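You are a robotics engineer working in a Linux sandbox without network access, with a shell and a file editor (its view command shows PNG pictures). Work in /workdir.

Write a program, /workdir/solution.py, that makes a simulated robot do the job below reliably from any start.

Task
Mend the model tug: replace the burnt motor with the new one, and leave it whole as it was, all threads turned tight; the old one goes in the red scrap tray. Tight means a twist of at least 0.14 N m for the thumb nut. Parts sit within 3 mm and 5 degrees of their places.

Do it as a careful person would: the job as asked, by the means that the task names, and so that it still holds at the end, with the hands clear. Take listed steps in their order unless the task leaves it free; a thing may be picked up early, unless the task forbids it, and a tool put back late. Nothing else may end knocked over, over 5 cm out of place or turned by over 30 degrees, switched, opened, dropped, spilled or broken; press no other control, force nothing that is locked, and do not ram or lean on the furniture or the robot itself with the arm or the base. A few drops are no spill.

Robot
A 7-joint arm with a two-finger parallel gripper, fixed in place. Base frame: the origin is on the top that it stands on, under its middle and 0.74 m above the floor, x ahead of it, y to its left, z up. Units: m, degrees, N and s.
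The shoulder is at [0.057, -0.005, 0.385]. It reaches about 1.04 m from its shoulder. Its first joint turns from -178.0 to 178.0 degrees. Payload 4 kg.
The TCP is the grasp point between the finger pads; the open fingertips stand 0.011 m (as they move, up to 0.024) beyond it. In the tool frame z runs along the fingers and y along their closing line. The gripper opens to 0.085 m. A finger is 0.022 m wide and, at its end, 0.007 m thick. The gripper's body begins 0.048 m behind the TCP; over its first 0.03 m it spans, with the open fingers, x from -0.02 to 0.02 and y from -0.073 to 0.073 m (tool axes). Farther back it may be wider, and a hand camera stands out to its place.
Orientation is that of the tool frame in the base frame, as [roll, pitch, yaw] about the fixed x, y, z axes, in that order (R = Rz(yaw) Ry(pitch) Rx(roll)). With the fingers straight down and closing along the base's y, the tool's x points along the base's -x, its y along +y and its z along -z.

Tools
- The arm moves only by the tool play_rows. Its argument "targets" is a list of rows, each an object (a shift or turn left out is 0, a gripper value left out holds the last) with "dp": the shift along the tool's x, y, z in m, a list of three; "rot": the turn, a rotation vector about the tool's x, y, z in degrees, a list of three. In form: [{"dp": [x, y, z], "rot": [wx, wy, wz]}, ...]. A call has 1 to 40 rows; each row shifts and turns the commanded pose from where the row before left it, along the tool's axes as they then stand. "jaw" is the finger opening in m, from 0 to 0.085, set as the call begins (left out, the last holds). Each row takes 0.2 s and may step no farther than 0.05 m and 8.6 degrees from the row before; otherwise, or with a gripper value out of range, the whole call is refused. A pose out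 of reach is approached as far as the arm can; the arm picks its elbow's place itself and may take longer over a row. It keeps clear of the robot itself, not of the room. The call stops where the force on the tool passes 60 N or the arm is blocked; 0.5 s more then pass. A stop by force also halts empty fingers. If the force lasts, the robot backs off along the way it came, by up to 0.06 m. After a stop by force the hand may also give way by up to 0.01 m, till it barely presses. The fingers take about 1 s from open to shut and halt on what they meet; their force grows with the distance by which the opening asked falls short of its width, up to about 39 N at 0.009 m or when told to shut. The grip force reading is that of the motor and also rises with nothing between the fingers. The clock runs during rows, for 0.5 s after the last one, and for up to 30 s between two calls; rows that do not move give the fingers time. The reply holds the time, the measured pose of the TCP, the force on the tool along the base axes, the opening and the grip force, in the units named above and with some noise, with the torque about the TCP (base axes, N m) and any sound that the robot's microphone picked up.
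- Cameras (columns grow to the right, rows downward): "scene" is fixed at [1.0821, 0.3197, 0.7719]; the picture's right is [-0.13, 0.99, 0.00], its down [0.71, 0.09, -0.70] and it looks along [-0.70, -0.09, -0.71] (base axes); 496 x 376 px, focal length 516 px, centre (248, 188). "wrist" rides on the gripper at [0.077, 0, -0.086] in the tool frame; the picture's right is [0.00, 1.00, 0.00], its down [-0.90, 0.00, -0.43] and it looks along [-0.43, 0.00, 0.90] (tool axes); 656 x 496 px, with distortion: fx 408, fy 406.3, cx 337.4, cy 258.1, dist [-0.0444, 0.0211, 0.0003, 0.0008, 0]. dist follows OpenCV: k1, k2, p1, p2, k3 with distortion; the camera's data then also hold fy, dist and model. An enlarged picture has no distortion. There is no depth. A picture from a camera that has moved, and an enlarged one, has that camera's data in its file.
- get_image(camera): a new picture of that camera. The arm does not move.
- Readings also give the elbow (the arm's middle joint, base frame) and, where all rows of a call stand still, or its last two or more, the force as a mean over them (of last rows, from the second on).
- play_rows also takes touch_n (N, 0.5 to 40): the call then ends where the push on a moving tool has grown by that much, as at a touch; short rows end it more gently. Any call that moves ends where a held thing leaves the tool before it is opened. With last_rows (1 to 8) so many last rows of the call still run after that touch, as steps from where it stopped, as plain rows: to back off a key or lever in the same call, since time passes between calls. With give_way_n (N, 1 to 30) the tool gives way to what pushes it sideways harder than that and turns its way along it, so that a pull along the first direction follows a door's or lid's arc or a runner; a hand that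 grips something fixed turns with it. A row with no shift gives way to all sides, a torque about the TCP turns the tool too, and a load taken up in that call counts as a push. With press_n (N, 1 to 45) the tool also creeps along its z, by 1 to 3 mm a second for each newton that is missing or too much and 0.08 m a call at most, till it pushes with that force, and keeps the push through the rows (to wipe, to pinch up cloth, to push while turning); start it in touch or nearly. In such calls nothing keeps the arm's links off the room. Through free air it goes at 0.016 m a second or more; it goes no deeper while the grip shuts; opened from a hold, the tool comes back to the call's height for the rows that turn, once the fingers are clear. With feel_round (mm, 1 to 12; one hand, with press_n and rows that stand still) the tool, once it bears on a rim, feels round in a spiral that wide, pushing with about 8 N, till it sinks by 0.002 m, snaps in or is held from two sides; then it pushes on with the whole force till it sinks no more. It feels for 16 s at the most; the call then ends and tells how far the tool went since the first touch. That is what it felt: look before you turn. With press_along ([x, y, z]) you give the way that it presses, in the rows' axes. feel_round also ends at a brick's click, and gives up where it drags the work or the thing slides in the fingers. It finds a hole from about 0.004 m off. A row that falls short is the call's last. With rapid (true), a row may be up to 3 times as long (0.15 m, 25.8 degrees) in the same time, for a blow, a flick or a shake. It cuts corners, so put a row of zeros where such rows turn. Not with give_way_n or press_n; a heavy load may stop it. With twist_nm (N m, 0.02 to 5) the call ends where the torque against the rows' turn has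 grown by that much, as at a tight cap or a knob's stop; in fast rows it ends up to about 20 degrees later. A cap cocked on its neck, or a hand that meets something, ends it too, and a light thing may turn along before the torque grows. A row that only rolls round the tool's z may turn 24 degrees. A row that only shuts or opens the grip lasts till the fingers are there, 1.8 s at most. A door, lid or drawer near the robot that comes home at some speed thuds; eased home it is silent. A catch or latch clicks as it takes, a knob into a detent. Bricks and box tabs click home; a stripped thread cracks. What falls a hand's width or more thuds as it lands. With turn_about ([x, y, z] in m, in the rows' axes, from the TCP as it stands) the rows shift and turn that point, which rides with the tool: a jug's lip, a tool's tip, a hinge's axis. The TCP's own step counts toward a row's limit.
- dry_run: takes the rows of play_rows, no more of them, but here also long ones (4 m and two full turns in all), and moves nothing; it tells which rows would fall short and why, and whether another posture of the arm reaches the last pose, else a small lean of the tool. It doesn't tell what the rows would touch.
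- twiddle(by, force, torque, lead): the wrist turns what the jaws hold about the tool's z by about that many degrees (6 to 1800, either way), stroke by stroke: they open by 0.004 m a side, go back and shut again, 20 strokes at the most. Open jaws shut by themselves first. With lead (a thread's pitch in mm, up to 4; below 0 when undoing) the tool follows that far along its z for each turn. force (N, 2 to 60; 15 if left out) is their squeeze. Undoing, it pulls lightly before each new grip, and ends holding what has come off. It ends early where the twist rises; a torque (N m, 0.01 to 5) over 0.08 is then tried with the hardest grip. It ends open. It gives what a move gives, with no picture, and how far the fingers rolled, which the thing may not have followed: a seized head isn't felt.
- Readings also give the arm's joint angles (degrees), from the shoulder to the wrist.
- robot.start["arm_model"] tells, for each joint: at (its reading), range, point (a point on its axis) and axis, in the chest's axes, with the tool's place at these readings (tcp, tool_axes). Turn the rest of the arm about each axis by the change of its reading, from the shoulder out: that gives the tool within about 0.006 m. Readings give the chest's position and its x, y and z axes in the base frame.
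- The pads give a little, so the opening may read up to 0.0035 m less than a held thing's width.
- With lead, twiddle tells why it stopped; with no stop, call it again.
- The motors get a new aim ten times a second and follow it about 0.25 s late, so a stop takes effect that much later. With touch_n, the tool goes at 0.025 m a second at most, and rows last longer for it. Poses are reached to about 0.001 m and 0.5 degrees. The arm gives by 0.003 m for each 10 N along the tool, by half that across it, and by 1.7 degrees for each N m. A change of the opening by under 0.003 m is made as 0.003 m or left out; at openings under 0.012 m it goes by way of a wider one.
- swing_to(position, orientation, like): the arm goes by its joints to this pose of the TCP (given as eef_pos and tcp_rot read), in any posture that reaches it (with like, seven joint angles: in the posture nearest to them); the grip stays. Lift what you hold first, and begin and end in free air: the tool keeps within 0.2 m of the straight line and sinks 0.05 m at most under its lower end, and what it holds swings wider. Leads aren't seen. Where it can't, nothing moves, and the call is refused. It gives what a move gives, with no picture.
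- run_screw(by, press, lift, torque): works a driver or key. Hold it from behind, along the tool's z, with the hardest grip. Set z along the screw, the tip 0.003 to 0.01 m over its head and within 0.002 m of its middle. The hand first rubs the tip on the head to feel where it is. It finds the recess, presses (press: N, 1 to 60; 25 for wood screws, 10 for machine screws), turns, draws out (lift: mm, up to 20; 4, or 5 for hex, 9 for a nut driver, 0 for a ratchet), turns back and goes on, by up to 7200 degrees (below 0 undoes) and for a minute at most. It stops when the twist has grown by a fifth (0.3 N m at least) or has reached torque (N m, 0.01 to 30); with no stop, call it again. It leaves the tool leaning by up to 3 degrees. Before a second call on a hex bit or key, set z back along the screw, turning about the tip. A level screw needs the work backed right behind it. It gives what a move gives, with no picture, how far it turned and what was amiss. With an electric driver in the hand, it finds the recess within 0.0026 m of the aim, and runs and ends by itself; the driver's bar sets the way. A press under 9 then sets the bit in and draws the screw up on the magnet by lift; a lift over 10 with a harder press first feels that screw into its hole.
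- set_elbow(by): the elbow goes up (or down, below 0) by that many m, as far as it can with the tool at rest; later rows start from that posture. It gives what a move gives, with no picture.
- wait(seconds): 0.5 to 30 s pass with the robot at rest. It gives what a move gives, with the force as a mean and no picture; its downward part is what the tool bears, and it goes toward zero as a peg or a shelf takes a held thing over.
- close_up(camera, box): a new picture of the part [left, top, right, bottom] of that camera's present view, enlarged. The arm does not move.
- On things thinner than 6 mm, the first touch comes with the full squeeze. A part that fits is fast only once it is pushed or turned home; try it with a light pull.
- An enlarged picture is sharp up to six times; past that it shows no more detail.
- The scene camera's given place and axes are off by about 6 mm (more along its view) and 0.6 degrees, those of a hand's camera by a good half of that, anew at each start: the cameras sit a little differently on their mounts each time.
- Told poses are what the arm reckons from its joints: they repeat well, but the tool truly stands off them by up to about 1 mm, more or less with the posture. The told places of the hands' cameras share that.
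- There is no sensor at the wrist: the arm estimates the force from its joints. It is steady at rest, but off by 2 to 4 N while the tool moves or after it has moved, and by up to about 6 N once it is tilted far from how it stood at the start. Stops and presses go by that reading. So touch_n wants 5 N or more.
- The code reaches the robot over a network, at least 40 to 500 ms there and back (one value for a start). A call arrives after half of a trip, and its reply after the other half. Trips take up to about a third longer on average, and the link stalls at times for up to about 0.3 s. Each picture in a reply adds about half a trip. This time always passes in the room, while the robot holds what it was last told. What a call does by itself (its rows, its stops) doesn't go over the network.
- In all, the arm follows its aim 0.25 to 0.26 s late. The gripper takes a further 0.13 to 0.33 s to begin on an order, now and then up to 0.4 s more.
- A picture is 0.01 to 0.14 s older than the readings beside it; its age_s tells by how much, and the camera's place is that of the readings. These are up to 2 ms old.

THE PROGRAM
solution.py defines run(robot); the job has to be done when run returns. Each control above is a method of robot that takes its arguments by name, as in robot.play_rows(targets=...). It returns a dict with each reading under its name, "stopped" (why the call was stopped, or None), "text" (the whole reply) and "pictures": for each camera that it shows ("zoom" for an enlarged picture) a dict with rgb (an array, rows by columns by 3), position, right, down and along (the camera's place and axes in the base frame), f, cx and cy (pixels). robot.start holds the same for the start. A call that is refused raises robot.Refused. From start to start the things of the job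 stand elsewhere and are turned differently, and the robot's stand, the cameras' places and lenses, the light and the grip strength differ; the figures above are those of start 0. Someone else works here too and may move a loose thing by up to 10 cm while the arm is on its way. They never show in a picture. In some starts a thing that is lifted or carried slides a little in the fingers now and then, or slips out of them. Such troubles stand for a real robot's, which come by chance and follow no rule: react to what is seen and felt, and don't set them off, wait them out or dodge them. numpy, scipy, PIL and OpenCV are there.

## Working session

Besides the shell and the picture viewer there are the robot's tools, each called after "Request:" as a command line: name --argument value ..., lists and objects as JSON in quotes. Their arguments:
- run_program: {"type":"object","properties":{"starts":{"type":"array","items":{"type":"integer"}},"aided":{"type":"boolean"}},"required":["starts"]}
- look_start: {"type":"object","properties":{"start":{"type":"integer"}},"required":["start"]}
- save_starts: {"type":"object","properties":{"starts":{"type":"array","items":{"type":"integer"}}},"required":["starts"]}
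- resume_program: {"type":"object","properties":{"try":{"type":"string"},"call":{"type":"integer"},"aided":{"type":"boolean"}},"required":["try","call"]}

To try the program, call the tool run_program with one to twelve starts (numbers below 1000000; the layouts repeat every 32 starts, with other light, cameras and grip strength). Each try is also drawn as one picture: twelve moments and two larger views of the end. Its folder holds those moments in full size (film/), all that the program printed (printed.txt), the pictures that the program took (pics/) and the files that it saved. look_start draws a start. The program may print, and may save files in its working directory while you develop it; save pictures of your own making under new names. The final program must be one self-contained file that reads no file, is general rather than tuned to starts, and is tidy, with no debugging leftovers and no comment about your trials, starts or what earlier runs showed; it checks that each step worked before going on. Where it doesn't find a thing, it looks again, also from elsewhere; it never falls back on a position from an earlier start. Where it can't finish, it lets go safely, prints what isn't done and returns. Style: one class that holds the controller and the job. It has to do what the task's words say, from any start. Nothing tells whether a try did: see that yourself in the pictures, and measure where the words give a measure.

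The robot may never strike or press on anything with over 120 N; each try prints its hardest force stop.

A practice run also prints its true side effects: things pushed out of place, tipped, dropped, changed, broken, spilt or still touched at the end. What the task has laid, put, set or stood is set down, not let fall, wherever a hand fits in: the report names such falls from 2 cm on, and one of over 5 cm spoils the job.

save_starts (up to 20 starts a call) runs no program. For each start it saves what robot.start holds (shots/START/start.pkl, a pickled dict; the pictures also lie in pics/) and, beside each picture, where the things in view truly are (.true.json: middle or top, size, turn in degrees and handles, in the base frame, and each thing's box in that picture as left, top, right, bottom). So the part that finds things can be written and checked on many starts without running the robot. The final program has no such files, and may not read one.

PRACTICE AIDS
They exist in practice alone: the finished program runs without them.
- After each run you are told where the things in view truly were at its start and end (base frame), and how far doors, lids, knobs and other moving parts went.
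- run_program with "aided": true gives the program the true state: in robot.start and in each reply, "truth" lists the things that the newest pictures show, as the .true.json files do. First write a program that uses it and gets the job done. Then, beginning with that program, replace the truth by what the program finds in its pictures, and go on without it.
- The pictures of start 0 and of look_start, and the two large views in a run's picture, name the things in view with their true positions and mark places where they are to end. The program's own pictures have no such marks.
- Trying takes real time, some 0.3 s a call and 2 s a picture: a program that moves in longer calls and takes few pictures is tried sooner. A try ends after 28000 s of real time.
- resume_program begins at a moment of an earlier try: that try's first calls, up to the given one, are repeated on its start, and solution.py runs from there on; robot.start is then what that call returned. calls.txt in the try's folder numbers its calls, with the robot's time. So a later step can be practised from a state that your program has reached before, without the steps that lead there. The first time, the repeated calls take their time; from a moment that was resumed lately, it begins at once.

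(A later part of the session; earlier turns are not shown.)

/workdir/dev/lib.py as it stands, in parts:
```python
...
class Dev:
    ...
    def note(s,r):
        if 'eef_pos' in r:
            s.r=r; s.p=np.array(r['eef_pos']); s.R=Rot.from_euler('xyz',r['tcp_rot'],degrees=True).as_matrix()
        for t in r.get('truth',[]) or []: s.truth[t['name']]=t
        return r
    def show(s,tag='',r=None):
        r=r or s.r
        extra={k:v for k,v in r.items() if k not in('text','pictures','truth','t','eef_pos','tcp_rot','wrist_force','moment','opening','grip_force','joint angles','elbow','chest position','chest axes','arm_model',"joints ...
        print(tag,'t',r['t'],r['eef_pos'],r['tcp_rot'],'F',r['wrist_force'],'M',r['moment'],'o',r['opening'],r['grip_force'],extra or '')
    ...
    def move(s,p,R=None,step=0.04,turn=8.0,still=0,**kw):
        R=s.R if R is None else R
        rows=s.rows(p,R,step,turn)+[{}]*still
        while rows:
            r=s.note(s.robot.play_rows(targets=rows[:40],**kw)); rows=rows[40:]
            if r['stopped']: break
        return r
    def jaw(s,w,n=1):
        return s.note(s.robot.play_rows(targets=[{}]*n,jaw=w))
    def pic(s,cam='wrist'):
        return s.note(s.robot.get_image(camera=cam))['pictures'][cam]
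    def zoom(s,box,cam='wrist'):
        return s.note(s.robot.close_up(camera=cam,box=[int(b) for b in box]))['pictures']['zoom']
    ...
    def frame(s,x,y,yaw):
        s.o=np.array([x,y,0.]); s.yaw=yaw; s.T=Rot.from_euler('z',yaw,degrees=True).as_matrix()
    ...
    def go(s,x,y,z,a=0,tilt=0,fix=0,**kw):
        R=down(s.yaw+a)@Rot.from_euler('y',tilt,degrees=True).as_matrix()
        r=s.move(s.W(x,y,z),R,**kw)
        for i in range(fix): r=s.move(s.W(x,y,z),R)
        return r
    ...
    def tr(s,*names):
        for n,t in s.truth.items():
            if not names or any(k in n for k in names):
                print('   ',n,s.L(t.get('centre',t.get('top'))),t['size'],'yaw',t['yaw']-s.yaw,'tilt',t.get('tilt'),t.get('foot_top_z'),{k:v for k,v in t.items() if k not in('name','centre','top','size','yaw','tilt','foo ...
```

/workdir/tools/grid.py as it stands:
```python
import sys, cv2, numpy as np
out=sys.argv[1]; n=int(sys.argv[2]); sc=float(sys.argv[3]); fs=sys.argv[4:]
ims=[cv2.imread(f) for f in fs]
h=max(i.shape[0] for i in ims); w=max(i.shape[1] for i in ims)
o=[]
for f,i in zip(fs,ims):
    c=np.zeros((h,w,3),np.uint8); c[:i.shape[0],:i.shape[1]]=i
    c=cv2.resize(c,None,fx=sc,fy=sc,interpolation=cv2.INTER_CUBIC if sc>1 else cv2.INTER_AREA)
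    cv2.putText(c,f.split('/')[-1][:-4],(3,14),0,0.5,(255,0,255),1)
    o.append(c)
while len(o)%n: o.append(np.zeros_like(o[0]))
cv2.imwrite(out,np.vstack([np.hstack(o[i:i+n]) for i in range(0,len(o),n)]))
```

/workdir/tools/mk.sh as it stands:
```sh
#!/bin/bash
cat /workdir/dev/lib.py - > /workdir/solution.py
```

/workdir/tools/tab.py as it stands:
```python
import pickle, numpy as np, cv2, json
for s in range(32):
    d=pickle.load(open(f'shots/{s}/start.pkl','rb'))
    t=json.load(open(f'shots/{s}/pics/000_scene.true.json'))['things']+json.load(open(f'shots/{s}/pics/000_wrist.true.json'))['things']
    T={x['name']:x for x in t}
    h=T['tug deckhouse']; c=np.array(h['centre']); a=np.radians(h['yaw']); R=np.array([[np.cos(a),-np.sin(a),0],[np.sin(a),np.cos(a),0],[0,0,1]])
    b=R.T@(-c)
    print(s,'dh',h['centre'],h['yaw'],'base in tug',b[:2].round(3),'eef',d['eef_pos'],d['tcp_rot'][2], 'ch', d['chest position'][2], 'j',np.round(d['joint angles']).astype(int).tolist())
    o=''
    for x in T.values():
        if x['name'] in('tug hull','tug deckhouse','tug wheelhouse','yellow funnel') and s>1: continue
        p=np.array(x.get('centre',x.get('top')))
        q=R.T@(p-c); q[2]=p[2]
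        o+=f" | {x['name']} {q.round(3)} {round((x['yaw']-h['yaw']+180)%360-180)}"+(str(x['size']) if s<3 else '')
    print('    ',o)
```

View /workdir/view/a.png

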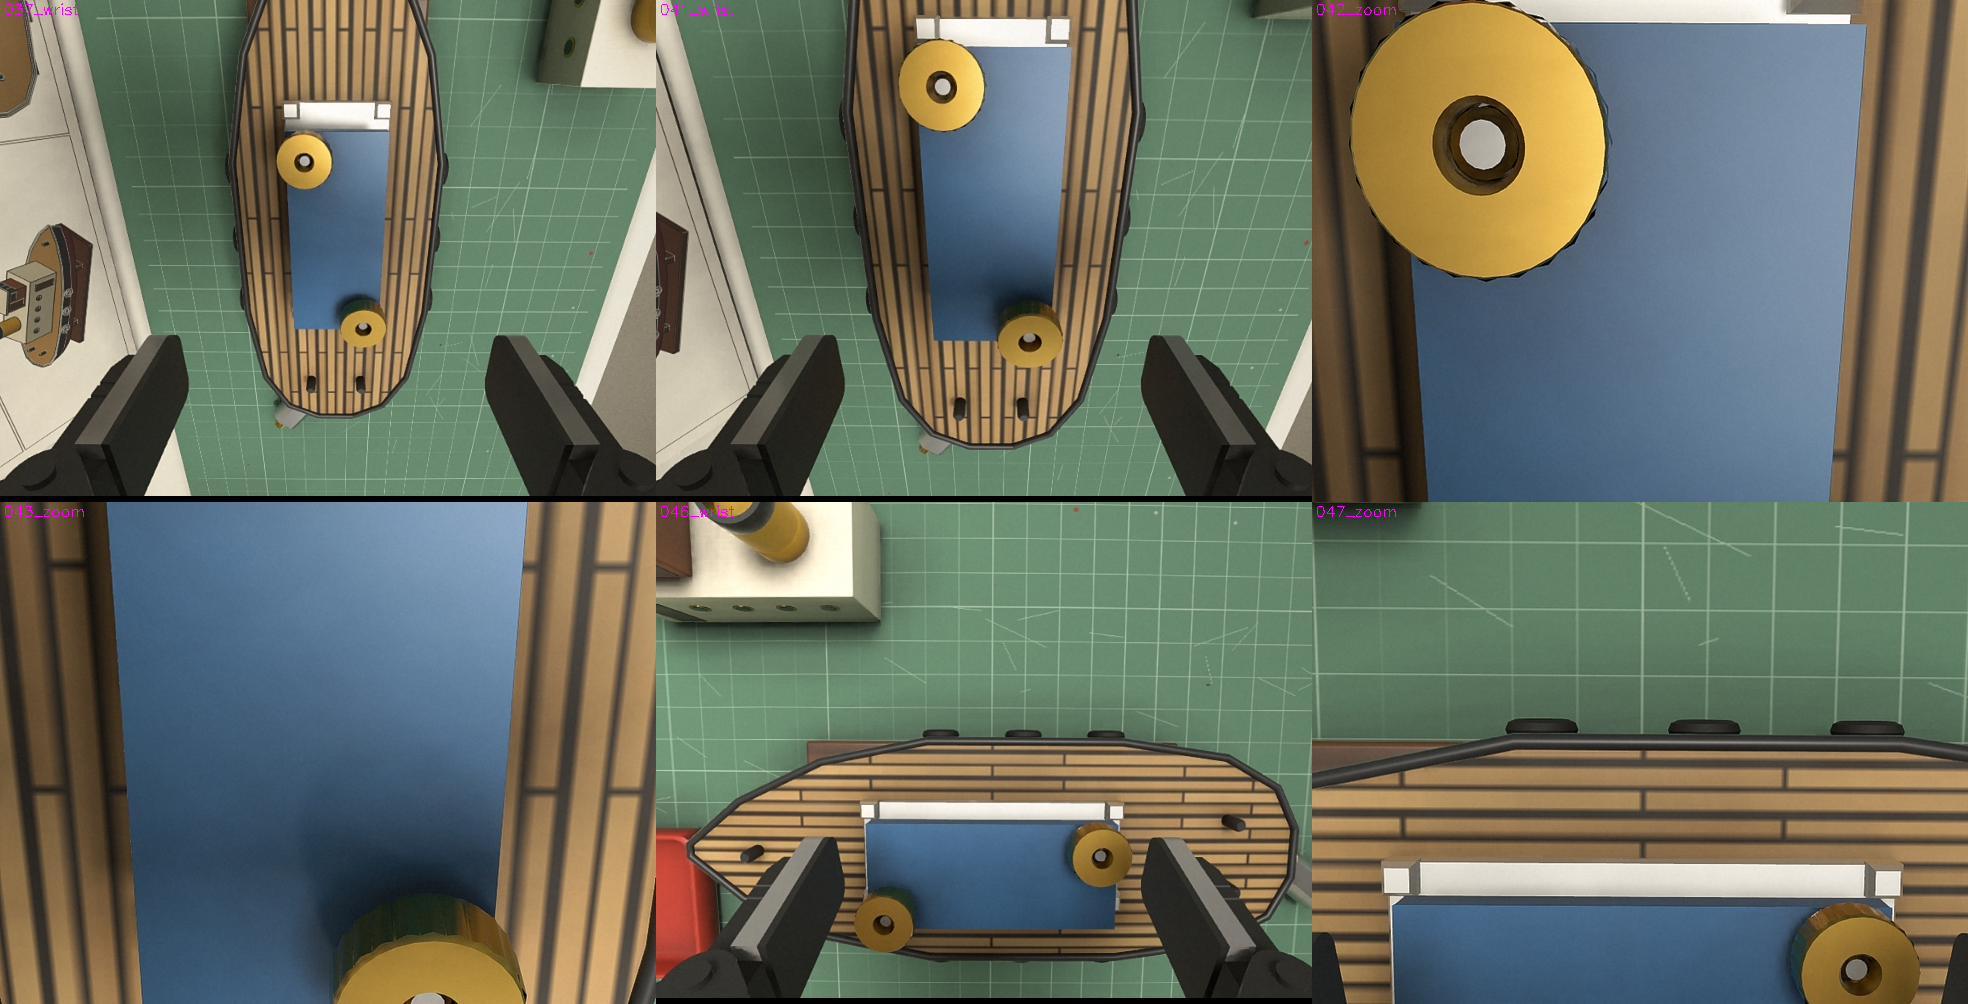

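```bash
cd /workdir; python3 - <<'E'
s=open('dev/lib.py').read()
s=s.replace("""        for t in r.get('truth',[]) or []: s.truth[t['name']]=t
""","""        if r.get('truth'):
            s.truth={}
            for t in r['truth']:
                n=t['name']
                while n in s.truth: n+="'"
                s.truth[n]=t
""")
s=s.replace("and v is not None}","and v is not None and not k.startswith('stopped ')}\n        if 'stopped' in extra: extra['stopped']=extra['stopped'][:70]")
open('dev/lib.py','w').write(s)
E
tools/mk.sh <<'E'
def run(robot):
    d=Dev(robot); d.frame(0.51,-0.143,0)
    d.go(0.04,0.013,0.15,jaw=0.036); d.go(0.04,0.013,0.129,fix=1); d.show('at'); d.pic()
    for i in range(3):
        r=d.note(robot.twiddle(by=-720,force=30,lead=-1)); d.show('tw'); d.pic(); d.tr('nut')
        if r['opening']<0.024: break
    print(r['text'])
E
```

```text
(no output)
```

Request:
resume_program --try "runs/007_start1" --call 30 --aided true

```text
start 1: the program ran to its end; ended at 245 s after 10 calls; force stops 0; side effects: none; picture: runs/008_start1/film.png
truly, at the start (base frame, m): new motor middle [0.319, -0.109, 0.02], turned -37.0 degrees; tug deckhouse middle [0.51, -0.143, 0.102], turned 0.0 degrees; tug wheelhouse middle [0.544, -0.143, 0.143], turned 0.0 degrees; yellow funnel middle [0.48, -0.143, 0.143], turned 0.0 degrees; tug tray top [0.745, -0.093, 0.014], turned 0.0 degrees; leaflet middle [0.545, 0.121, 0.133], turned 0.0 degrees
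truly, at the end (base frame, m): new motor middle [0.319, -0.109, 0.02], turned -37.0 degrees; blue motor clamp middle [0.51, -0.143, 0.099], turned 1.0 degrees; tug deckhouse middle [0.64, -0.294, 0.04], turned 0.0 degrees; tug wheelhouse middle [0.674, -0.294, 0.081], turned 0.0 degrees; yellow funnel middle [0.61, -0.294, 0.081], turned 0.0 degrees; thumb nut middle [0.47, -0.156, 0.11], turned 0.0 degrees; thumb nut middle [0.55, -0.13, 0.116], turned -23.0 degrees; tug tray top [0.745, -0.093, 0.014], turned 0.0 degrees; tug hull middle [0.51, -0.143, 0.062], turned 0.0 degrees; tug repair board middle [0.51, -0.173, 0.005], turned 0.0 degrees; red scrap tray middle [0.745, -0.093, 0.021], turned 0.0 degrees; leaflet middle [0.545, 0.121, 0.133], turned 0.0 degrees
at t 37.5 [0.5507, -0.1294, 0.1295] [179.8, -0.2, 0.0] F [0.4, -1.6, 1.2] M [0.28, -0.13, 0.03] o 0.036 0.0 
tw t 105.4 [0.5499, -0.1302, 0.1319] [179.2, 0.5, 179.2] F [0.5, -1.7, 2.1] M [0.41, -0.07, 0.06] o 0.0333 0.1 {'mean force': [0.57, -1.62, 2.09], 'fingers rolled': -720.0, 'strokes': 6}
    thumb nut [-0.04  -0.013  0.11 ] [0.022, 0.022, 0.014] yaw 0.0 tilt 0 [0.103, 0.117] 
    thumb nut' [0.04  0.013 0.112] [0.022, 0.022, 0.014] yaw -23.0 tilt 0 [0.105, 0.119] 
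tw t 175.2 [0.5493, -0.1301, 0.1335] [179.4, 0.0, 179.6] F [-0.6, -0.5, 0.9] M [0.15, -0.1, 0.03] o 0.0312 0.1 {'mean force': [-0.6, -0.43, 0.81], 'fingers rolled': -720.0, 'strokes': 5}
    thumb nut [-0.04  -0.013  0.11 ] [0.022, 0.022, 0.014] yaw 0.0 tilt 0 [0.103, 0.117] 
    thumb nut' [0.04  0.013 0.114] [0.022, 0.022, 0.014] yaw -23.0 tilt 0 [0.107, 0.121] 
tw t 244.8 [0.5492, -0.13, 0.1358] [179.7, -0.7, 179.2] F [-0.1, -1.2, 1.7] M [0.15, -0.09, 0.01] o 0.0312 0.0 {'mean force': [-0.08, -1.02, 1.78], 'fingers rolled': -720.0, 'strokes': 5}
    thumb nut [-0.04  -0.013  0.11 ] [0.022, 0.022, 0.014] yaw 0.0 tilt 0 [0.103, 0.117] 
    thumb nut' [0.04  0.013 0.116] [0.022, 0.022, 0.014] yaw -23.0 tilt 0 [0.109, 0.123] 
t: 244.8
eef_pos: [0.5492, -0.13, 0.1358]
tcp_rot: [179.7, -0.7, 179.2]
wrist_force: [-0.1, -1.2, 1.7]
mean force: [-0.08, -1.02, 1.78]
moment: [0.15, -0.09, 0.01]
opening: 0.0312
grip_force: 0.0
joint angles: [-40.7, 55.4, -45.5, 91.4, 46.1, 54.3, 158.2]
elbow: [0.316, -0.2301, 0.627]
chest position: [0.0001, 0.0001, 0.385]
chest axes: [[1.0, 0.0, 0.0], [0.0, 1.0, 0.0], [0.0, 0.0, 1.0]]
fingers rolled: -720.0
strokes: 5
```

```bash
cd /workdir; tail -n 8 runs/008_start1/calls.txt | tr '\n' ';'; tools/mk.sh <<'E'
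def run(robot):
    d=Dev(robot); d.frame(0.51,-0.143,0)
    for i in range(5):
        t0=time.time()
        r=d.note(robot.twiddle(by=-720,force=30,lead=-1)); d.show('tw'); print('real',time.time()-t0); d.pic(); d.tr('nut')
        if r['opening']<0.024: break
    print(r['text'])
E
```

```text
33 37.5 s play_rows;34 37.5 s get_image;35 105.4 s twiddle;36 105.4 s get_image;37 175.2 s twiddle;38 175.4 s get_image;39 244.8 s twiddle;40 244.9 s get_image;
```

Request:
resume_program --try "runs/008_start1" --call 39 --aided true

```text
start 1: the program ran to its end; ended at 264 s after 2 calls; force stops 0; side effects: tug nut1 is still touched; picture: runs/009_start1/film.png
truly, at the start (base frame, m): new motor middle [0.319, -0.109, 0.02], turned -37.0 degrees; tug deckhouse middle [0.51, -0.143, 0.102], turned 0.0 degrees; tug wheelhouse middle [0.544, -0.143, 0.143], turned 0.0 degrees; yellow funnel middle [0.48, -0.143, 0.143], turned 0.0 degrees; tug tray top [0.745, -0.093, 0.014], turned 0.0 degrees; leaflet middle [0.545, 0.121, 0.133], turned 0.0 degrees
truly, at the end (base frame, m): new motor middle [0.319, -0.109, 0.02], turned -37.0 degrees; blue motor clamp middle [0.51, -0.143, 0.099], turned 1.0 degrees; tug deckhouse middle [0.64, -0.294, 0.04], turned 0.0 degrees; tug wheelhouse middle [0.674, -0.294, 0.081], turned 0.0 degrees; yellow funnel middle [0.61, -0.293, 0.081], turned 0.0 degrees; thumb nut middle [0.47, -0.156, 0.11], turned 0.0 degrees; thumb nut middle [0.55, -0.13, 0.122], turned 166.0 degrees; tug tray top [0.745, -0.093, 0.014], turned 0.0 degrees; tug hull middle [0.51, -0.143, 0.062], turned 0.0 degrees; tug repair board middle [0.51, -0.173, 0.005], turned 0.0 degrees; red scrap tray middle [0.745, -0.093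, 0.021], turned 0.0 degrees; leaflet middle [0.545, 0.121, 0.133], turned 0.0 degrees
tw t 264.3 [0.55, -0.1297, 0.1413] [179.8, -0.4, -171.0] F [-0.8, -1.0, 1.3] M [0.33, -0.24, 0.13] o 0.0205 41.7 {'stopped': 'it has come off its thread and is still held', 'fingers rolled': -190.0, 'strokes': 2}
real 23.5299232006073
    thumb nut [-0.04  -0.013  0.11 ] [0.022, 0.022, 0.014] yaw 0.0 tilt 0 [0.103, 0.117] 
    thumb nut' [0.04  0.013 0.122] [0.022, 0.022, 0.014] yaw 166.0 tilt 1 [0.114, 0.129] 
t: 264.3
eef_pos: [0.55, -0.1297, 0.1413]
tcp_rot: [179.8, -0.4, -171.0]
wrist_force: [-0.8, -1.0, 1.3]
moment: [0.33, -0.24, 0.13]
opening: 0.0205
grip_force: 41.7
joint angles: [-41.7, 55.8, -47.9, 91.3, 47.7, 55.8, 166.7]
elbow: [0.3131, -0.2351, 0.625]
chest position: [0.0001, 0.0001, 0.385]
chest axes: [[1.0, 0.0, 0.0], [0.0, 1.0, 0.0], [0.0, 0.0, 1.0]]
fingers rolled: -190.0
strokes: 2
stopped: it has come off its thread and is still held
```

```bash
cd /workdir; cat >> dev/lib.py <<'E'
    def roll(s,deg,dz=0,per=24,**kw):
        n=int(np.ceil(abs(deg)/per))
        return s.note(s.robot.play_rows(targets=[{'dp':[0,0,dz/n],'rot':[0,0,deg/n]}]*n,**kw))
    def j7(s): return s.r['joint angles'][6]
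    def a(s): return np.degrees(np.arctan2(s.R[1,0],s.R[0,0]))-s.yaw
E
tools/mk.sh <<'E'
def run(robot):
    d=Dev(robot); d.frame(0.51,-0.143,0)
    d.move(d.p+[0,0,0.02]); d.pic(); d.roll(d.j7()-20); d.show('rolled'); print(d.r['joint angles'])
    d.pic(); d.tr('nut')
    d.go(0.0,-0.11,0.16); d.go(0.0,-0.11,0.045,step=0.025); d.go(0.0,-0.11,0.025,touch_n=5,step=0.003); d.show('touch')
    d.jaw(0.036,1); d.show('open'); d.go(0,-0.11,0.16); d.pic(); d.tr('nut')
    d.go(-0.04,-0.013,0.16); d.roll(d.j7()+165); d.show('wound'); print(d.r['joint angles'])
    a=d.a()
    d.go(-0.04,-0.013,0.128,a=a,fix=1,step=0.015); d.show('at')
    for i in range(2):
        d.jaw(0.0); d.show('grip')
        d.roll(-320,dz=-0.32/360); d.show('undo'); print(d.r['joint angles'])
        d.jaw(0.031); d.show('open')
        d.roll(320); d.show('back')
        d.pic(); d.tr('nut')
E
```

```text
(no output)
```

Request:
resume_program --try "runs/009_start1" --call 40 --aided true

```text
start 1: the program ran to its end; ended at 307 s after 24 calls; force stops 0; side effects: none; picture: runs/010_start1/film.png
truly, at the start (base frame, m): new motor middle [0.319, -0.109, 0.02], turned -37.0 degrees; tug deckhouse middle [0.51, -0.143, 0.102], turned 0.0 degrees; tug wheelhouse middle [0.544, -0.143, 0.143], turned 0.0 degrees; yellow funnel middle [0.48, -0.143, 0.143], turned 0.0 degrees; tug tray top [0.745, -0.093, 0.014], turned 0.0 degrees; leaflet middle [0.545, 0.121, 0.133], turned 0.0 degrees
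truly, at the end (base frame, m): new motor middle [0.319, -0.109, 0.02], turned -37.0 degrees; blue motor clamp middle [0.51, -0.143, 0.099], turned 0.0 degrees; tug deckhouse middle [0.64, -0.294, 0.04], turned 0.0 degrees; tug wheelhouse middle [0.674, -0.294, 0.081], turned 0.0 degrees; yellow funnel middle [0.61, -0.293, 0.081], turned 0.0 degrees; thumb nut middle [0.47, -0.156, 0.112], turned -99.0 degrees; thumb nut middle [0.511, -0.253, 0.017], turned -23.0 degrees; tug tray top [0.745, -0.093, 0.014], turned 0.0 degrees; tug hull middle [0.51, -0.143, 0.062], turned 0.0 degrees; tug repair board middle [0.51, -0.173, 0.005], turned 0.0 degrees; leaflet middle [0.545, 0.121, 0.133], turned 0.0 degrees; red scrap tray middle [0.745, -0.093, 0.021], turned 0.0 degrees
  thumb nut [-0.04  -0.013  0.11 ] [0.022, 0.022, 0.014] yaw 0.0 tilt 0 [0.103, 0.117] 
    thumb nut' [0.041 0.014 0.141] [0.022, 0.022, 0.014] yaw 19.0 tilt 0 [0.134, 0.148] 
touch t 273.1 [0.5097, -0.2532, 0.0367] [-180.0, -0.1, 0.0] F [0.2, 0.0, 0.5] M [0.08, 0.1, 0.19] o 0.0205 42.1 {'stopped': 'stopped in row 5: the force on the tool changed by as much as was aske'}
open t 274.3 [0.5098, -0.2534, 0.0367] [-180.0, -0.1, 0.0] F [0.7, -0.8, 0.1] M [0.05, 0.13, 0.13] o 0.0365 0.1 {'mean force': [0.52, -0.35, 0.22]}
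    thumb nut [-0.04  -0.013  0.11 ] [0.022, 0.022, 0.014] yaw 0.0 tilt 0 [0.103, 0.117] 
    thumb nut' [ 0.001 -0.11   0.017] [0.022, 0.022, 0.014] yaw -23.0 tilt 0 [0.01, 0.024] 
wound t 281.1 [0.4704, -0.1559, 0.1594] [-179.9, -0.3, 142.7] F [0.2, -1.7, 0.8] M [0.29, 0.14, 0.0] o 0.0365 0.0 
[23.5, 67.2, 83.9, 108.1, -69.5, 77.8, -136.2]
at t 283.0 [0.4705, -0.1556, 0.1282] [179.6, 0.4, 142.3] F [-0.6, -1.3, 1.4] M [0.32, -0.15, 0.06] o 0.0365 0.0 
grip t 284.4 [0.4698, -0.1563, 0.1283] [179.8, 0.3, 142.3] F [-2.1, -3.6, 1.3] M [0.44, -0.14, 0.06] o 0.0215 41.5 {'mean force': [-1.45, -2.71, 1.33]}
undo t 289.0 [0.4697, -0.1555, 0.1281] [179.8, 0.3, 102.7] F [-0.1, 0.5, 1.6] M [0.17, 0.02, 0.0] o 0.0205 41.7 
[-52.8, 53.5, -51.4, 107.0, 56.6, 49.1, 74.3]
open t 290.2 [0.4696, -0.1557, 0.1294] [179.7, 0.3, 102.7] F [-0.3, -1.6, 1.1] M [0.34, -0.14, -0.01] o 0.0312 0.1 {'mean force': [-0.24, -0.93, 0.08]}
back t 295.0 [0.4704, -0.1554, 0.1293] [179.9, 0.4, 142.5] F [-0.6, -0.8, 0.4] M [0.18, -0.26, 0.03] o 0.0312 0.1 
    thumb nut [-0.04  -0.013  0.111] [0.022, 0.022, 0.014] yaw -55.0 tilt 0 [0.104, 0.118] 
    thumb nut' [ 0.001 -0.11   0.017] [0.022, 0.022, 0.014] yaw -23.0 tilt 0 [0.01, 0.024] 
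grip t 296.4 [0.4697, -0.156, 0.1288] [180.0, 0.3, 142.6] F [-2.7, -3.0, 0.9] M [0.22, -0.2, 0.08] o 0.0205 42.1 {'mean force': [-1.58, -1.87, 0.85]}
undo t 301.1 [0.4695, -0.1556, 0.1296] [179.8, 0.3, 102.7] F [-1.2, 0.1, -2.5] M [0.28, -0.2, 0.07] o 0.0205 41.6 
[-55.4, 56.7, -57.2, 106.7, 61.0, 53.6, 71.0]
open t 302.4 [0.4698, -0.1559, 0.1308] [179.8, 0.3, 102.8] F [1.0, -0.8, -0.3] M [0.04, 0.02, -0.02] o 0.0312 0.2 {'mean force': [0.31, -0.73, -1.38]}
back t 307.2 [0.4703, -0.1558, 0.1313] [179.9, 0.5, 142.4] F [0.5, -0.7, 1.6] M [0.24, 0.1, 0.02] o 0.0312 0.0 
    thumb nut [-0.04  -0.013  0.112] [0.022, 0.022, 0.014] yaw -99.0 tilt 0 [0.105, 0.119] 
    thumb nut' [ 0.001 -0.11   0.017] [0.022, 0.022, 0.014] yaw -23.0 tilt 0 [0.01, 0.024]
```

```bash
cd /workdir; tools/mk.sh <<'E'
def run(robot):
    d=Dev(robot); d.frame(0.51,-0.143,0)
    for i in range(8):
        d.jaw(0.0)
        d.roll(-320,dz=-0.32/360); d.show('undo')
        if i>=4:
            z=d.p[2]
            r=d.move(d.p+[0,0,0.006],step=0.003,touch_n=7); d.show('pull')
            if not r['stopped']: break
            d.move([d.p[0],d.p[1],z])
        d.jaw(0.031)
        d.roll(320)
    d.move(d.p+[0,0,0.02]); a=d.a(); d.roll(a); d.show('rolled'); print(d.r['joint angles'])
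    d.pic(); d.tr('nut')
    d.go(-0.06,-0.11,0.16); d.go(-0.06,-0.11,0.045,step=0.025); d.go(-0.06,-0.11,0.025,touch_n=5,step=0.003); d.show('touch')
    d.jaw(0.036,1); d.go(-0.06,-0.11,0.16); 
    d.go(-0.03,0,0.16,jaw=0.06); d.pic(); d.zoom([230,40,450,206]); d.zoom([230,200,450,366])
    d.go(0,0,0.14); d.go(0,0,0.113,fix=1,step=0.015); d.show('at'); d.jaw(0.0); d.show('grip'); d.pic()
    d.go(0,0,0.15,step=0.01); d.show('up'); d.pic(); d.tr('clamp','motor')
    d.go(0,0,0.18); d.go(-0.07,-0.17,0.18); d.go(-0.07,-0.17,0.045,step=0.025); d.go(-0.07,-0.17,0.015,touch_n=5,step=0.003); d.show('touch')
    d.jaw(0.06); d.go(-0.07,-0.17,0.16); d.pic(); d.tr('clamp')
    d.go(-0.03,0,0.16,jaw=0.085); d.pic(); d.tr()
    d.go(-0.03,0,0.14); d.pic(); d.zoom([230,40,450,206]); d.zoom([230,170,450,336])
E
```

```text
(no output)
```

Request:
resume_program --try "runs/010_start1" --call 64 --aided true

```text
start 1: the program ran to its end; ended at 391 s after 51 calls; force stops 0; side effects: none; picture: runs/011_start1/film.png
truly, at the start (base frame, m): new motor middle [0.319, -0.109, 0.02], turned -37.0 degrees; tug deckhouse middle [0.51, -0.143, 0.102], turned 0.0 degrees; tug wheelhouse middle [0.544, -0.143, 0.143], turned 0.0 degrees; yellow funnel middle [0.48, -0.143, 0.143], turned 0.0 degrees; tug tray top [0.745, -0.093, 0.014], turned 0.0 degrees; leaflet middle [0.545, 0.121, 0.133], turned 0.0 degrees
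truly, at the end (base frame, m): new motor middle [0.319, -0.109, 0.02], turned -37.0 degrees; blue motor clamp middle [0.439, -0.313, 0.014], turned 0.0 degrees; tug deckhouse middle [0.64, -0.293, 0.04], turned 0.0 degrees; tug wheelhouse middle [0.674, -0.294, 0.081], turned 0.0 degrees; yellow funnel middle [0.61, -0.293, 0.081], turned 0.0 degrees; thumb nut middle [0.45, -0.253, 0.017], turned -67.0 degrees; thumb nut middle [0.511, -0.253, 0.017], turned -23.0 degrees; burnt motor middle [0.504, -0.143, 0.085], turned 0.0 degrees; tug tray top [0.745, -0.093, 0.014], turned 0.0 degrees; tug hull middle [0.51, -0.143, 0.062], turned 0.0 degrees; tug repair board middle [0.51, -0.173, 0.005], turned 0.0 degrees; leaflet middle [0.545, 0.121, 0.133], turned 0.0 degrees; red scrap tray middle [0.745, -0.093, 0.021], turned 0.0 degrees
0.0, -0.4, 0.2] F [-0.3, -0.5, -0.5] M [0.29, -0.18, -0.01] o 0.0205 42.1 
[-24.7, 36.3, -5.2, 106.9, 5.0, 36.5, 16.6]
    thumb nut [-0.04  -0.013  0.142] [0.022, 0.022, 0.014] yaw -68.0 tilt 0 [0.135, 0.15] 
    thumb nut' [ 0.001 -0.11   0.017] [0.022, 0.022, 0.014] yaw -23.0 tilt 0 [0.01, 0.024] 
touch t 369.1 [0.4496, -0.2523, 0.0382] [179.9, 0.1, 0.3] F [-0.4, -1.0, 2.3] M [0.18, -0.19, -0.14] o 0.0205 41.8 {'stopped': 'stopped in row 5: the force on the tool changed by as much as was aske'}
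at t 375.7 [0.5105, -0.143, 0.1133] [-179.9, 0.0, 0.1] F [-0.6, -1.3, 0.1] M [0.22, -0.16, 0.1] o 0.0605 0.0 
grip t 377.6 [0.5101, -0.1428, 0.1133] [179.8, -0.2, 0.0] F [-0.4, -1.4, 1.1] M [0.34, 0.0, -0.01] o 0.044 41.2 {'mean force': [-0.17, -1.5, 0.64]}
up t 379.0 [0.5097, -0.1423, 0.1498] [-179.8, 0.0, 0.0] F [0.6, -0.9, -0.2] M [0.01, -0.03, 0.15] o 0.044 40.9 
    new motor [-0.191  0.034  0.02 ] [0.051, 0.024, 0.02] yaw -37.0 tilt 0 [0.01, 0.03] 
    blue motor clamp [-0.001  0.     0.136] [0.1, 0.044, 0.008] yaw 0.0 tilt 1 [0.131, 0.14] 
touch t 385.3 [0.4399, -0.3128, 0.0318] [-179.9, 0.0, -0.1] F [0.0, -1.6, 1.8] M [0.26, -0.02, 0.17] o 0.044 41.1 {'stopped': 'stopped in row 7: the force on the tool changed by as much as was aske'}
    blue motor clamp [-0.071 -0.17   0.014] [0.1, 0.044, 0.008] yaw 0.0 tilt 0 [0.01, 0.018] 
    new motor [-0.191  0.034  0.02 ] [0.051, 0.024, 0.02] yaw -37.0 tilt 0 [0.01, 0.03] 
    blue motor clamp [-0.071 -0.17   0.014] [0.1, 0.044, 0.008] yaw 0.0 tilt 0 [0.01, 0.018] 
    tug deckhouse [ 0.13 -0.15  0.04] [0.127, 0.058, 0.06] yaw 0.0 tilt 0 [0.01, 0.07] 
    tug wheelhouse [ 0.164 -0.151  0.081] [0.046, 0.044, 0.04] yaw 0.0 tilt 0 [0.061, 0.101] 
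    yellow funnel [ 0.1   -0.15   0.081] [0.028, 0.027, 0.04] yaw 0.0 tilt 0 [0.061, 0.101] 
    thumb nut [-0.06  -0.11   0.017] [0.022, 0.022, 0.014] yaw -67.0 tilt 0 [0.01, 0.024] 
    thumb nut' [ 0.001 -0.11   0.017] [0.022, 0.022, 0.014] yaw -23.0 tilt 0 [0.01, 0.024] 
    burnt motor [-0.006  0.     0.085] [0.051, 0.024, 0.02] yaw 0.0 tilt 0 [0.075, 0.095] 
    tug tray [0.235 0.05  0.014] [0.114, 0.084] yaw 0.0 tilt None None 
    tug hull [0.    0.    0.062] [0.29, 0.116, 0.104] yaw 0.0 tilt 0 [0.01, 0.114] 
    tug repair board [ 0.    -0.03   0.005] [0.76, 0.36, 0.01] yaw 0.0 tilt 0 [0.0, 0.01] 
    leaflet [0.035 0.264 0.133] [0.42, 0.193, 0.265] yaw 0.0 tilt 0 [0.0, 0.265] 
    red scrap tray [0.235 0.05  0.021] [0.12, 0.09, 0.022] yaw 0.0 tilt 0 [0.01, 0.032]
```

```bash
cd /workdir; head -9 runs/011_start1/printed.txt | cut -c1-170; tail -n 32 runs/011_start1/calls.txt | tr '\n' ';'; ls runs/011_start1/pics/*.png;  python3 tools/grid.py view/a.png 3 0.9 $(ls runs/011_start1/pics/*.png | sed -n '1p;3p;4p;6p;7p;9p;10p;11p;8p')
```

```text
undo t 313.3 [0.4698, -0.1562, 0.132] [179.8, 0.2, 102.8] F [-3.2, -2.7, 0.1] M [0.46, -0.04, 0.14] o 0.0205 41.6 
undo t 325.0 [0.4696, -0.1559, 0.1329] [179.6, 0.4, 102.9] F [-0.9, 1.0, -2.6] M [0.05, -0.3, 0.01] o 0.0205 41.5 
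undo t 337.0 [0.4697, -0.1556, 0.1341] [179.7, 0.3, 102.9] F [0.1, -1.4, -1.3] M [0.23, -0.02, 0.09] o 0.0205 41.9 
undo t 349.0 [0.4696, -0.156, 0.1355] [179.6, 0.2, 103.0] F [0.7, -0.8, -0.8] M [0.14, 0.45, 0.09] o 0.0205 42.4 
undo t 360.8 [0.47, -0.1559, 0.138] [179.6, 0.1, 102.7] F [-0.5, -0.3, 0.2] M [0.24, -0.32, -0.05] o 0.0205 41.7 
pull t 362.0 [0.4699, -0.1559, 0.1435] [179.6, 0.2, 102.5] F [-0.6, -1.6, 1.1] M [0.2, -0.09, -0.12] o 0.0205 41.7 
rolled t 364.6 [0.4697, -0.1554, 0.1638] [-180.0, -0.4, 0.2] F [-0.3, -0.5, -0.5] M [0.29, -0.18, -0.01] o 0.0205 42.1 
[-24.7, 36.3, -5.2, 106.9, 5.0, 36.5, 16.6]
    thumb nut [-0.04  -0.013  0.142] [0.022, 0.022, 0.014] yaw -68.0 tilt 0 [0.135, 0.15] 
84 362.7 s play_rows;85 364.6 s play_rows;86 364.7 s get_image;87 366.0 s play_rows;88 367.6 s play_rows;89 369.1 s play_rows;90 370.3 s play_rows;91 371.8 s play_rows;92 373.0 s play_rows;93 373.0 s get_image;94 373.1 s close_up;95 373.2 s close_up;96 374.0 s play_rows;97 375.0 s play_rows;98 375.7 s play_rows;99 377.6 s play_rows;100 377.6 s get_image;101 379.0 s play_rows;102 379.1 s get_image;103 379.9 s play_rows;104 381.6 s play_rows;105 383.3 s play_rows;106 385.3 s play_rows;107 386.7 s play_rows;108 388.1 s play_rows;109 388.1 s get_image;110 389.7 s play_rows;111 389.8 s get_image;112 390.6 s play_rows;113 390.6 s get_image;114 390.7 s close_up;115 390.8 s close_up;runs/011_start1/pics/082_wrist.png
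runs/011_start1/pics/107_wrist.png
runs/011_start1/pics/115_wrist.png
runs/011_start1/pics/116_zoom.png
runs/011_start1/pics/117_zoom.png
runs/011_start1/pics/122_wrist.png
runs/011_start1/pics/124_wrist.png
runs/011_start1/pics/132_wrist.png
runs/011_start1/pics/134_wrist.png
runs/011_start1/pics/136_wrist.png
runs/011_start1/pics/137_zoom.png
runs/011_start1/pics/138_zoom.png
```

View /workdir/view/a.png

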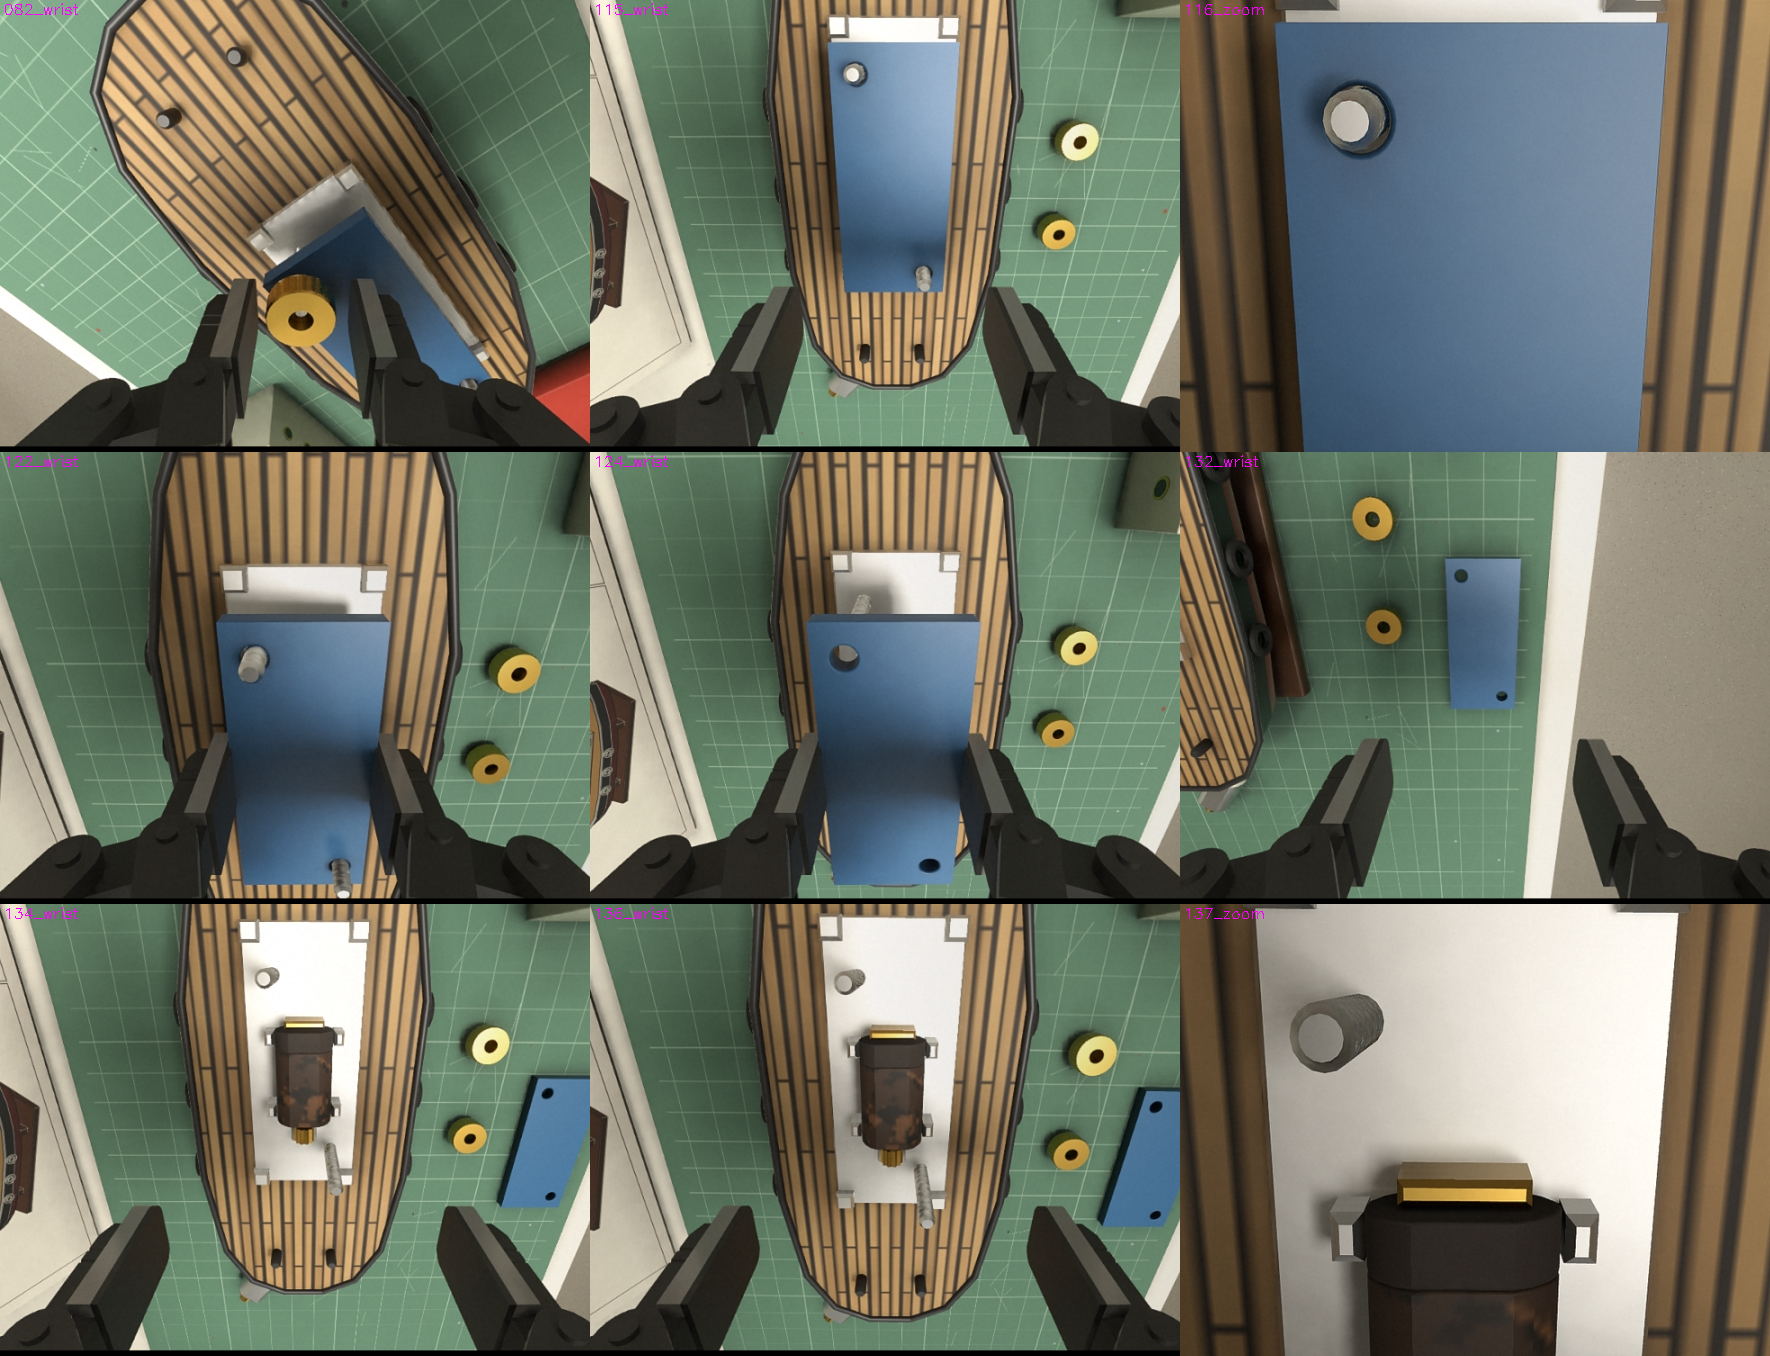

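```bash
cd /workdir
tools/mk.sh <<'E'
def run(robot):
    d=Dev(robot); d.frame(0.51,-0.143,0)
    d.go(0,0,0.14,jaw=0.04); d.go(0,0,0.104,fix=1,step=0.015); d.show('at'); d.pic(); d.jaw(0.0); d.show('grip'); d.pic()
    d.go(0,0,0.11,step=0.003,still=2); d.show('up');d.go(0,0,0.17,step=0.015); d.show('up'); d.pic(); d.tr('motor')
    d.go(0.235,0.05,0.17); d.go(0.235,0.05,0.055,step=0.025); d.show('pre'); d.go(0.235,0.05,0.03,touch_n=5,step=0.003); d.show('touch'); print(d.r['joint angles'])
    d.jaw(0.04); d.go(0.235,0.05,0.17); d.pic(); d.tr('motor')
    d.go(-0.05,0,0.15,jaw=0.085); d.pic(); d.zoom([230,40,450,206]); d.zoom([230,130,450,296])
    d.go(0,0,0.17); d.go(0,0.0,0.15,a=-90,tilt=-15); d.pic(); d.zoom([200,130,480,342])
    d.go(0,0,0.17,a=-90); d.go(0,0,0.17)
    d.go(-0.25,0.034,0.15); d.pic(); d.tr('new')
E
```

```text
(no output)
```

Request:
resume_program --try "runs/011_start1" --call 112 --aided true

```text
start 1: the program ran to its end; ended at 421 s after 27 calls; force stops 0; side effects: none; picture: runs/012_start1/film.png
truly, at the start (base frame, m): new motor middle [0.319, -0.109, 0.02], turned -37.0 degrees; tug deckhouse middle [0.51, -0.143, 0.102], turned 0.0 degrees; tug wheelhouse middle [0.544, -0.143, 0.143], turned 0.0 degrees; yellow funnel middle [0.48, -0.143, 0.143], turned 0.0 degrees; tug tray top [0.745, -0.093, 0.014], turned 0.0 degrees; leaflet middle [0.545, 0.121, 0.133], turned 0.0 degrees
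truly, at the end (base frame, m): new motor middle [0.319, -0.109, 0.02], turned -37.0 degrees; blue motor clamp middle [0.439, -0.313, 0.014], turned 0.0 degrees; tug deckhouse middle [0.64, -0.293, 0.04], turned 0.0 degrees; tug wheelhouse middle [0.674, -0.294, 0.081], turned 0.0 degrees; yellow funnel middle [0.61, -0.293, 0.081], turned 0.0 degrees; thumb nut middle [0.45, -0.253, 0.017], turned -67.0 degrees; thumb nut middle [0.511, -0.253, 0.017], turned -23.0 degrees; burnt motor middle [0.739, -0.094, 0.024], turned 0.0 degrees; tug tray top [0.745, -0.093, 0.014], turned 0.0 degrees; tug hull middle [0.51, -0.143, 0.062], turned 0.0 degrees; tug repair board middle [0.51, -0.173, 0.005], turned 0.0 degrees; leaflet middle [0.545, 0.121, 0.133], turned 0.0 degrees
at t 393.7 [0.5101, -0.1431, 0.1043] [180.0, -0.3, 0.3] F [-0.2, -0.7, 1.8] M [0.18, -0.12, 0.09] o 0.0405 0.0 
grip t 395.4 [0.5102, -0.143, 0.1044] [179.7, 0.1, 0.3] F [-0.1, -0.3, 1.7] M [0.19, 0.0, 0.13] o 0.024 41.8 {'mean force': [-0.24, -0.31, 1.91]}
up t 396.9 [0.5097, -0.1428, 0.1095] [-179.8, -0.2, 0.0] F [0.5, -0.6, 0.5] M [0.14, 0.02, -0.06] o 0.024 40.9 {'mean force': [0.64, -0.5, 0.88]}
up t 398.4 [0.5103, -0.1432, 0.1705] [179.9, 0.1, -0.1] F [0.2, -1.6, 0.3] M [0.39, -0.04, 0.15] o 0.024 41.7 
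    new motor [-0.191  0.034  0.02 ] [0.051, 0.024, 0.02] yaw -37.0 tilt 0 [0.01, 0.03] 
    blue motor clamp [-0.071 -0.17   0.014] [0.1, 0.044, 0.008] yaw 0.0 tilt 0 [0.01, 0.018] 
    burnt motor [-0.006 -0.001  0.151] [0.051, 0.024, 0.02] yaw 0.0 tilt 0 [0.141, 0.161] 
pre t 402.3 [0.7457, -0.0938, 0.0552] [179.8, -0.2, -0.1] F [-0.7, -0.4, 1.2] M [-0.02, -0.21, 0.09] o 0.024 42.0 
touch t 404.3 [0.7451, -0.0933, 0.0433] [179.8, -0.1, 0.0] F [0.0, -1.5, 2.0] M [0.14, -0.26, 0.05] o 0.024 41.5 {'stopped': 'stopped in row 7: the force on the tool changed by as much as was aske'}
[-8.2, 75.7, -1.6, 40.1, 1.9, 64.1, 7.0]
    new motor [-0.191  0.034  0.02 ] [0.051, 0.024, 0.02] yaw -37.0 tilt 0 [0.01, 0.03] 
    blue motor clamp [-0.071 -0.17   0.014] [0.1, 0.044, 0.008] yaw 0.0 tilt 0 [0.01, 0.018] 
    burnt motor [0.229 0.049 0.024] [0.051, 0.024, 0.02] yaw 0.0 tilt 0 [0.014, 0.034] 
    new motor [-0.191  0.034  0.02 ] [0.051, 0.024, 0.02] yaw -37.0 tilt 0 [0.01, 0.03]
```

```bash
cd /workdir; tail -n 28 runs/012_start1/calls.txt | tr '\n' ';'; ls runs/012_start1/pics/*.png;  python3 tools/grid.py view/a.png 3 0.9 $(ls runs/012_start1/pics/*.png | tail -n 9)
```

```text
112 390.6 s play_rows;113 391.8 s play_rows;114 393.0 s play_rows;115 393.7 s play_rows;116 393.8 s get_image;117 395.4 s play_rows;118 395.5 s get_image;119 396.9 s play_rows;120 398.4 s play_rows;121 398.5 s get_image;122 400.8 s play_rows;123 402.3 s play_rows;124 404.3 s play_rows;125 405.5 s play_rows;126 406.8 s play_rows;127 406.9 s get_image;128 409.2 s play_rows;129 409.3 s get_image;130 409.4 s close_up;131 409.5 s close_up;132 410.5 s play_rows;133 413.4 s play_rows;134 413.5 s get_image;135 413.6 s close_up;136 414.8 s play_rows;137 417.7 s play_rows;138 420.4 s play_rows;139 420.5 s get_image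;runs/012_start1/pics/140_wrist.png
runs/012_start1/pics/142_wrist.png
runs/012_start1/pics/145_wrist.png
runs/012_start1/pics/152_wrist.png
runs/012_start1/pics/154_wrist.png
runs/012_start1/pics/155_zoom.png
runs/012_start1/pics/156_zoom.png
runs/012_start1/pics/159_wrist.png
runs/012_start1/pics/160_zoom.png
runs/012_start1/pics/164_wrist.png
```

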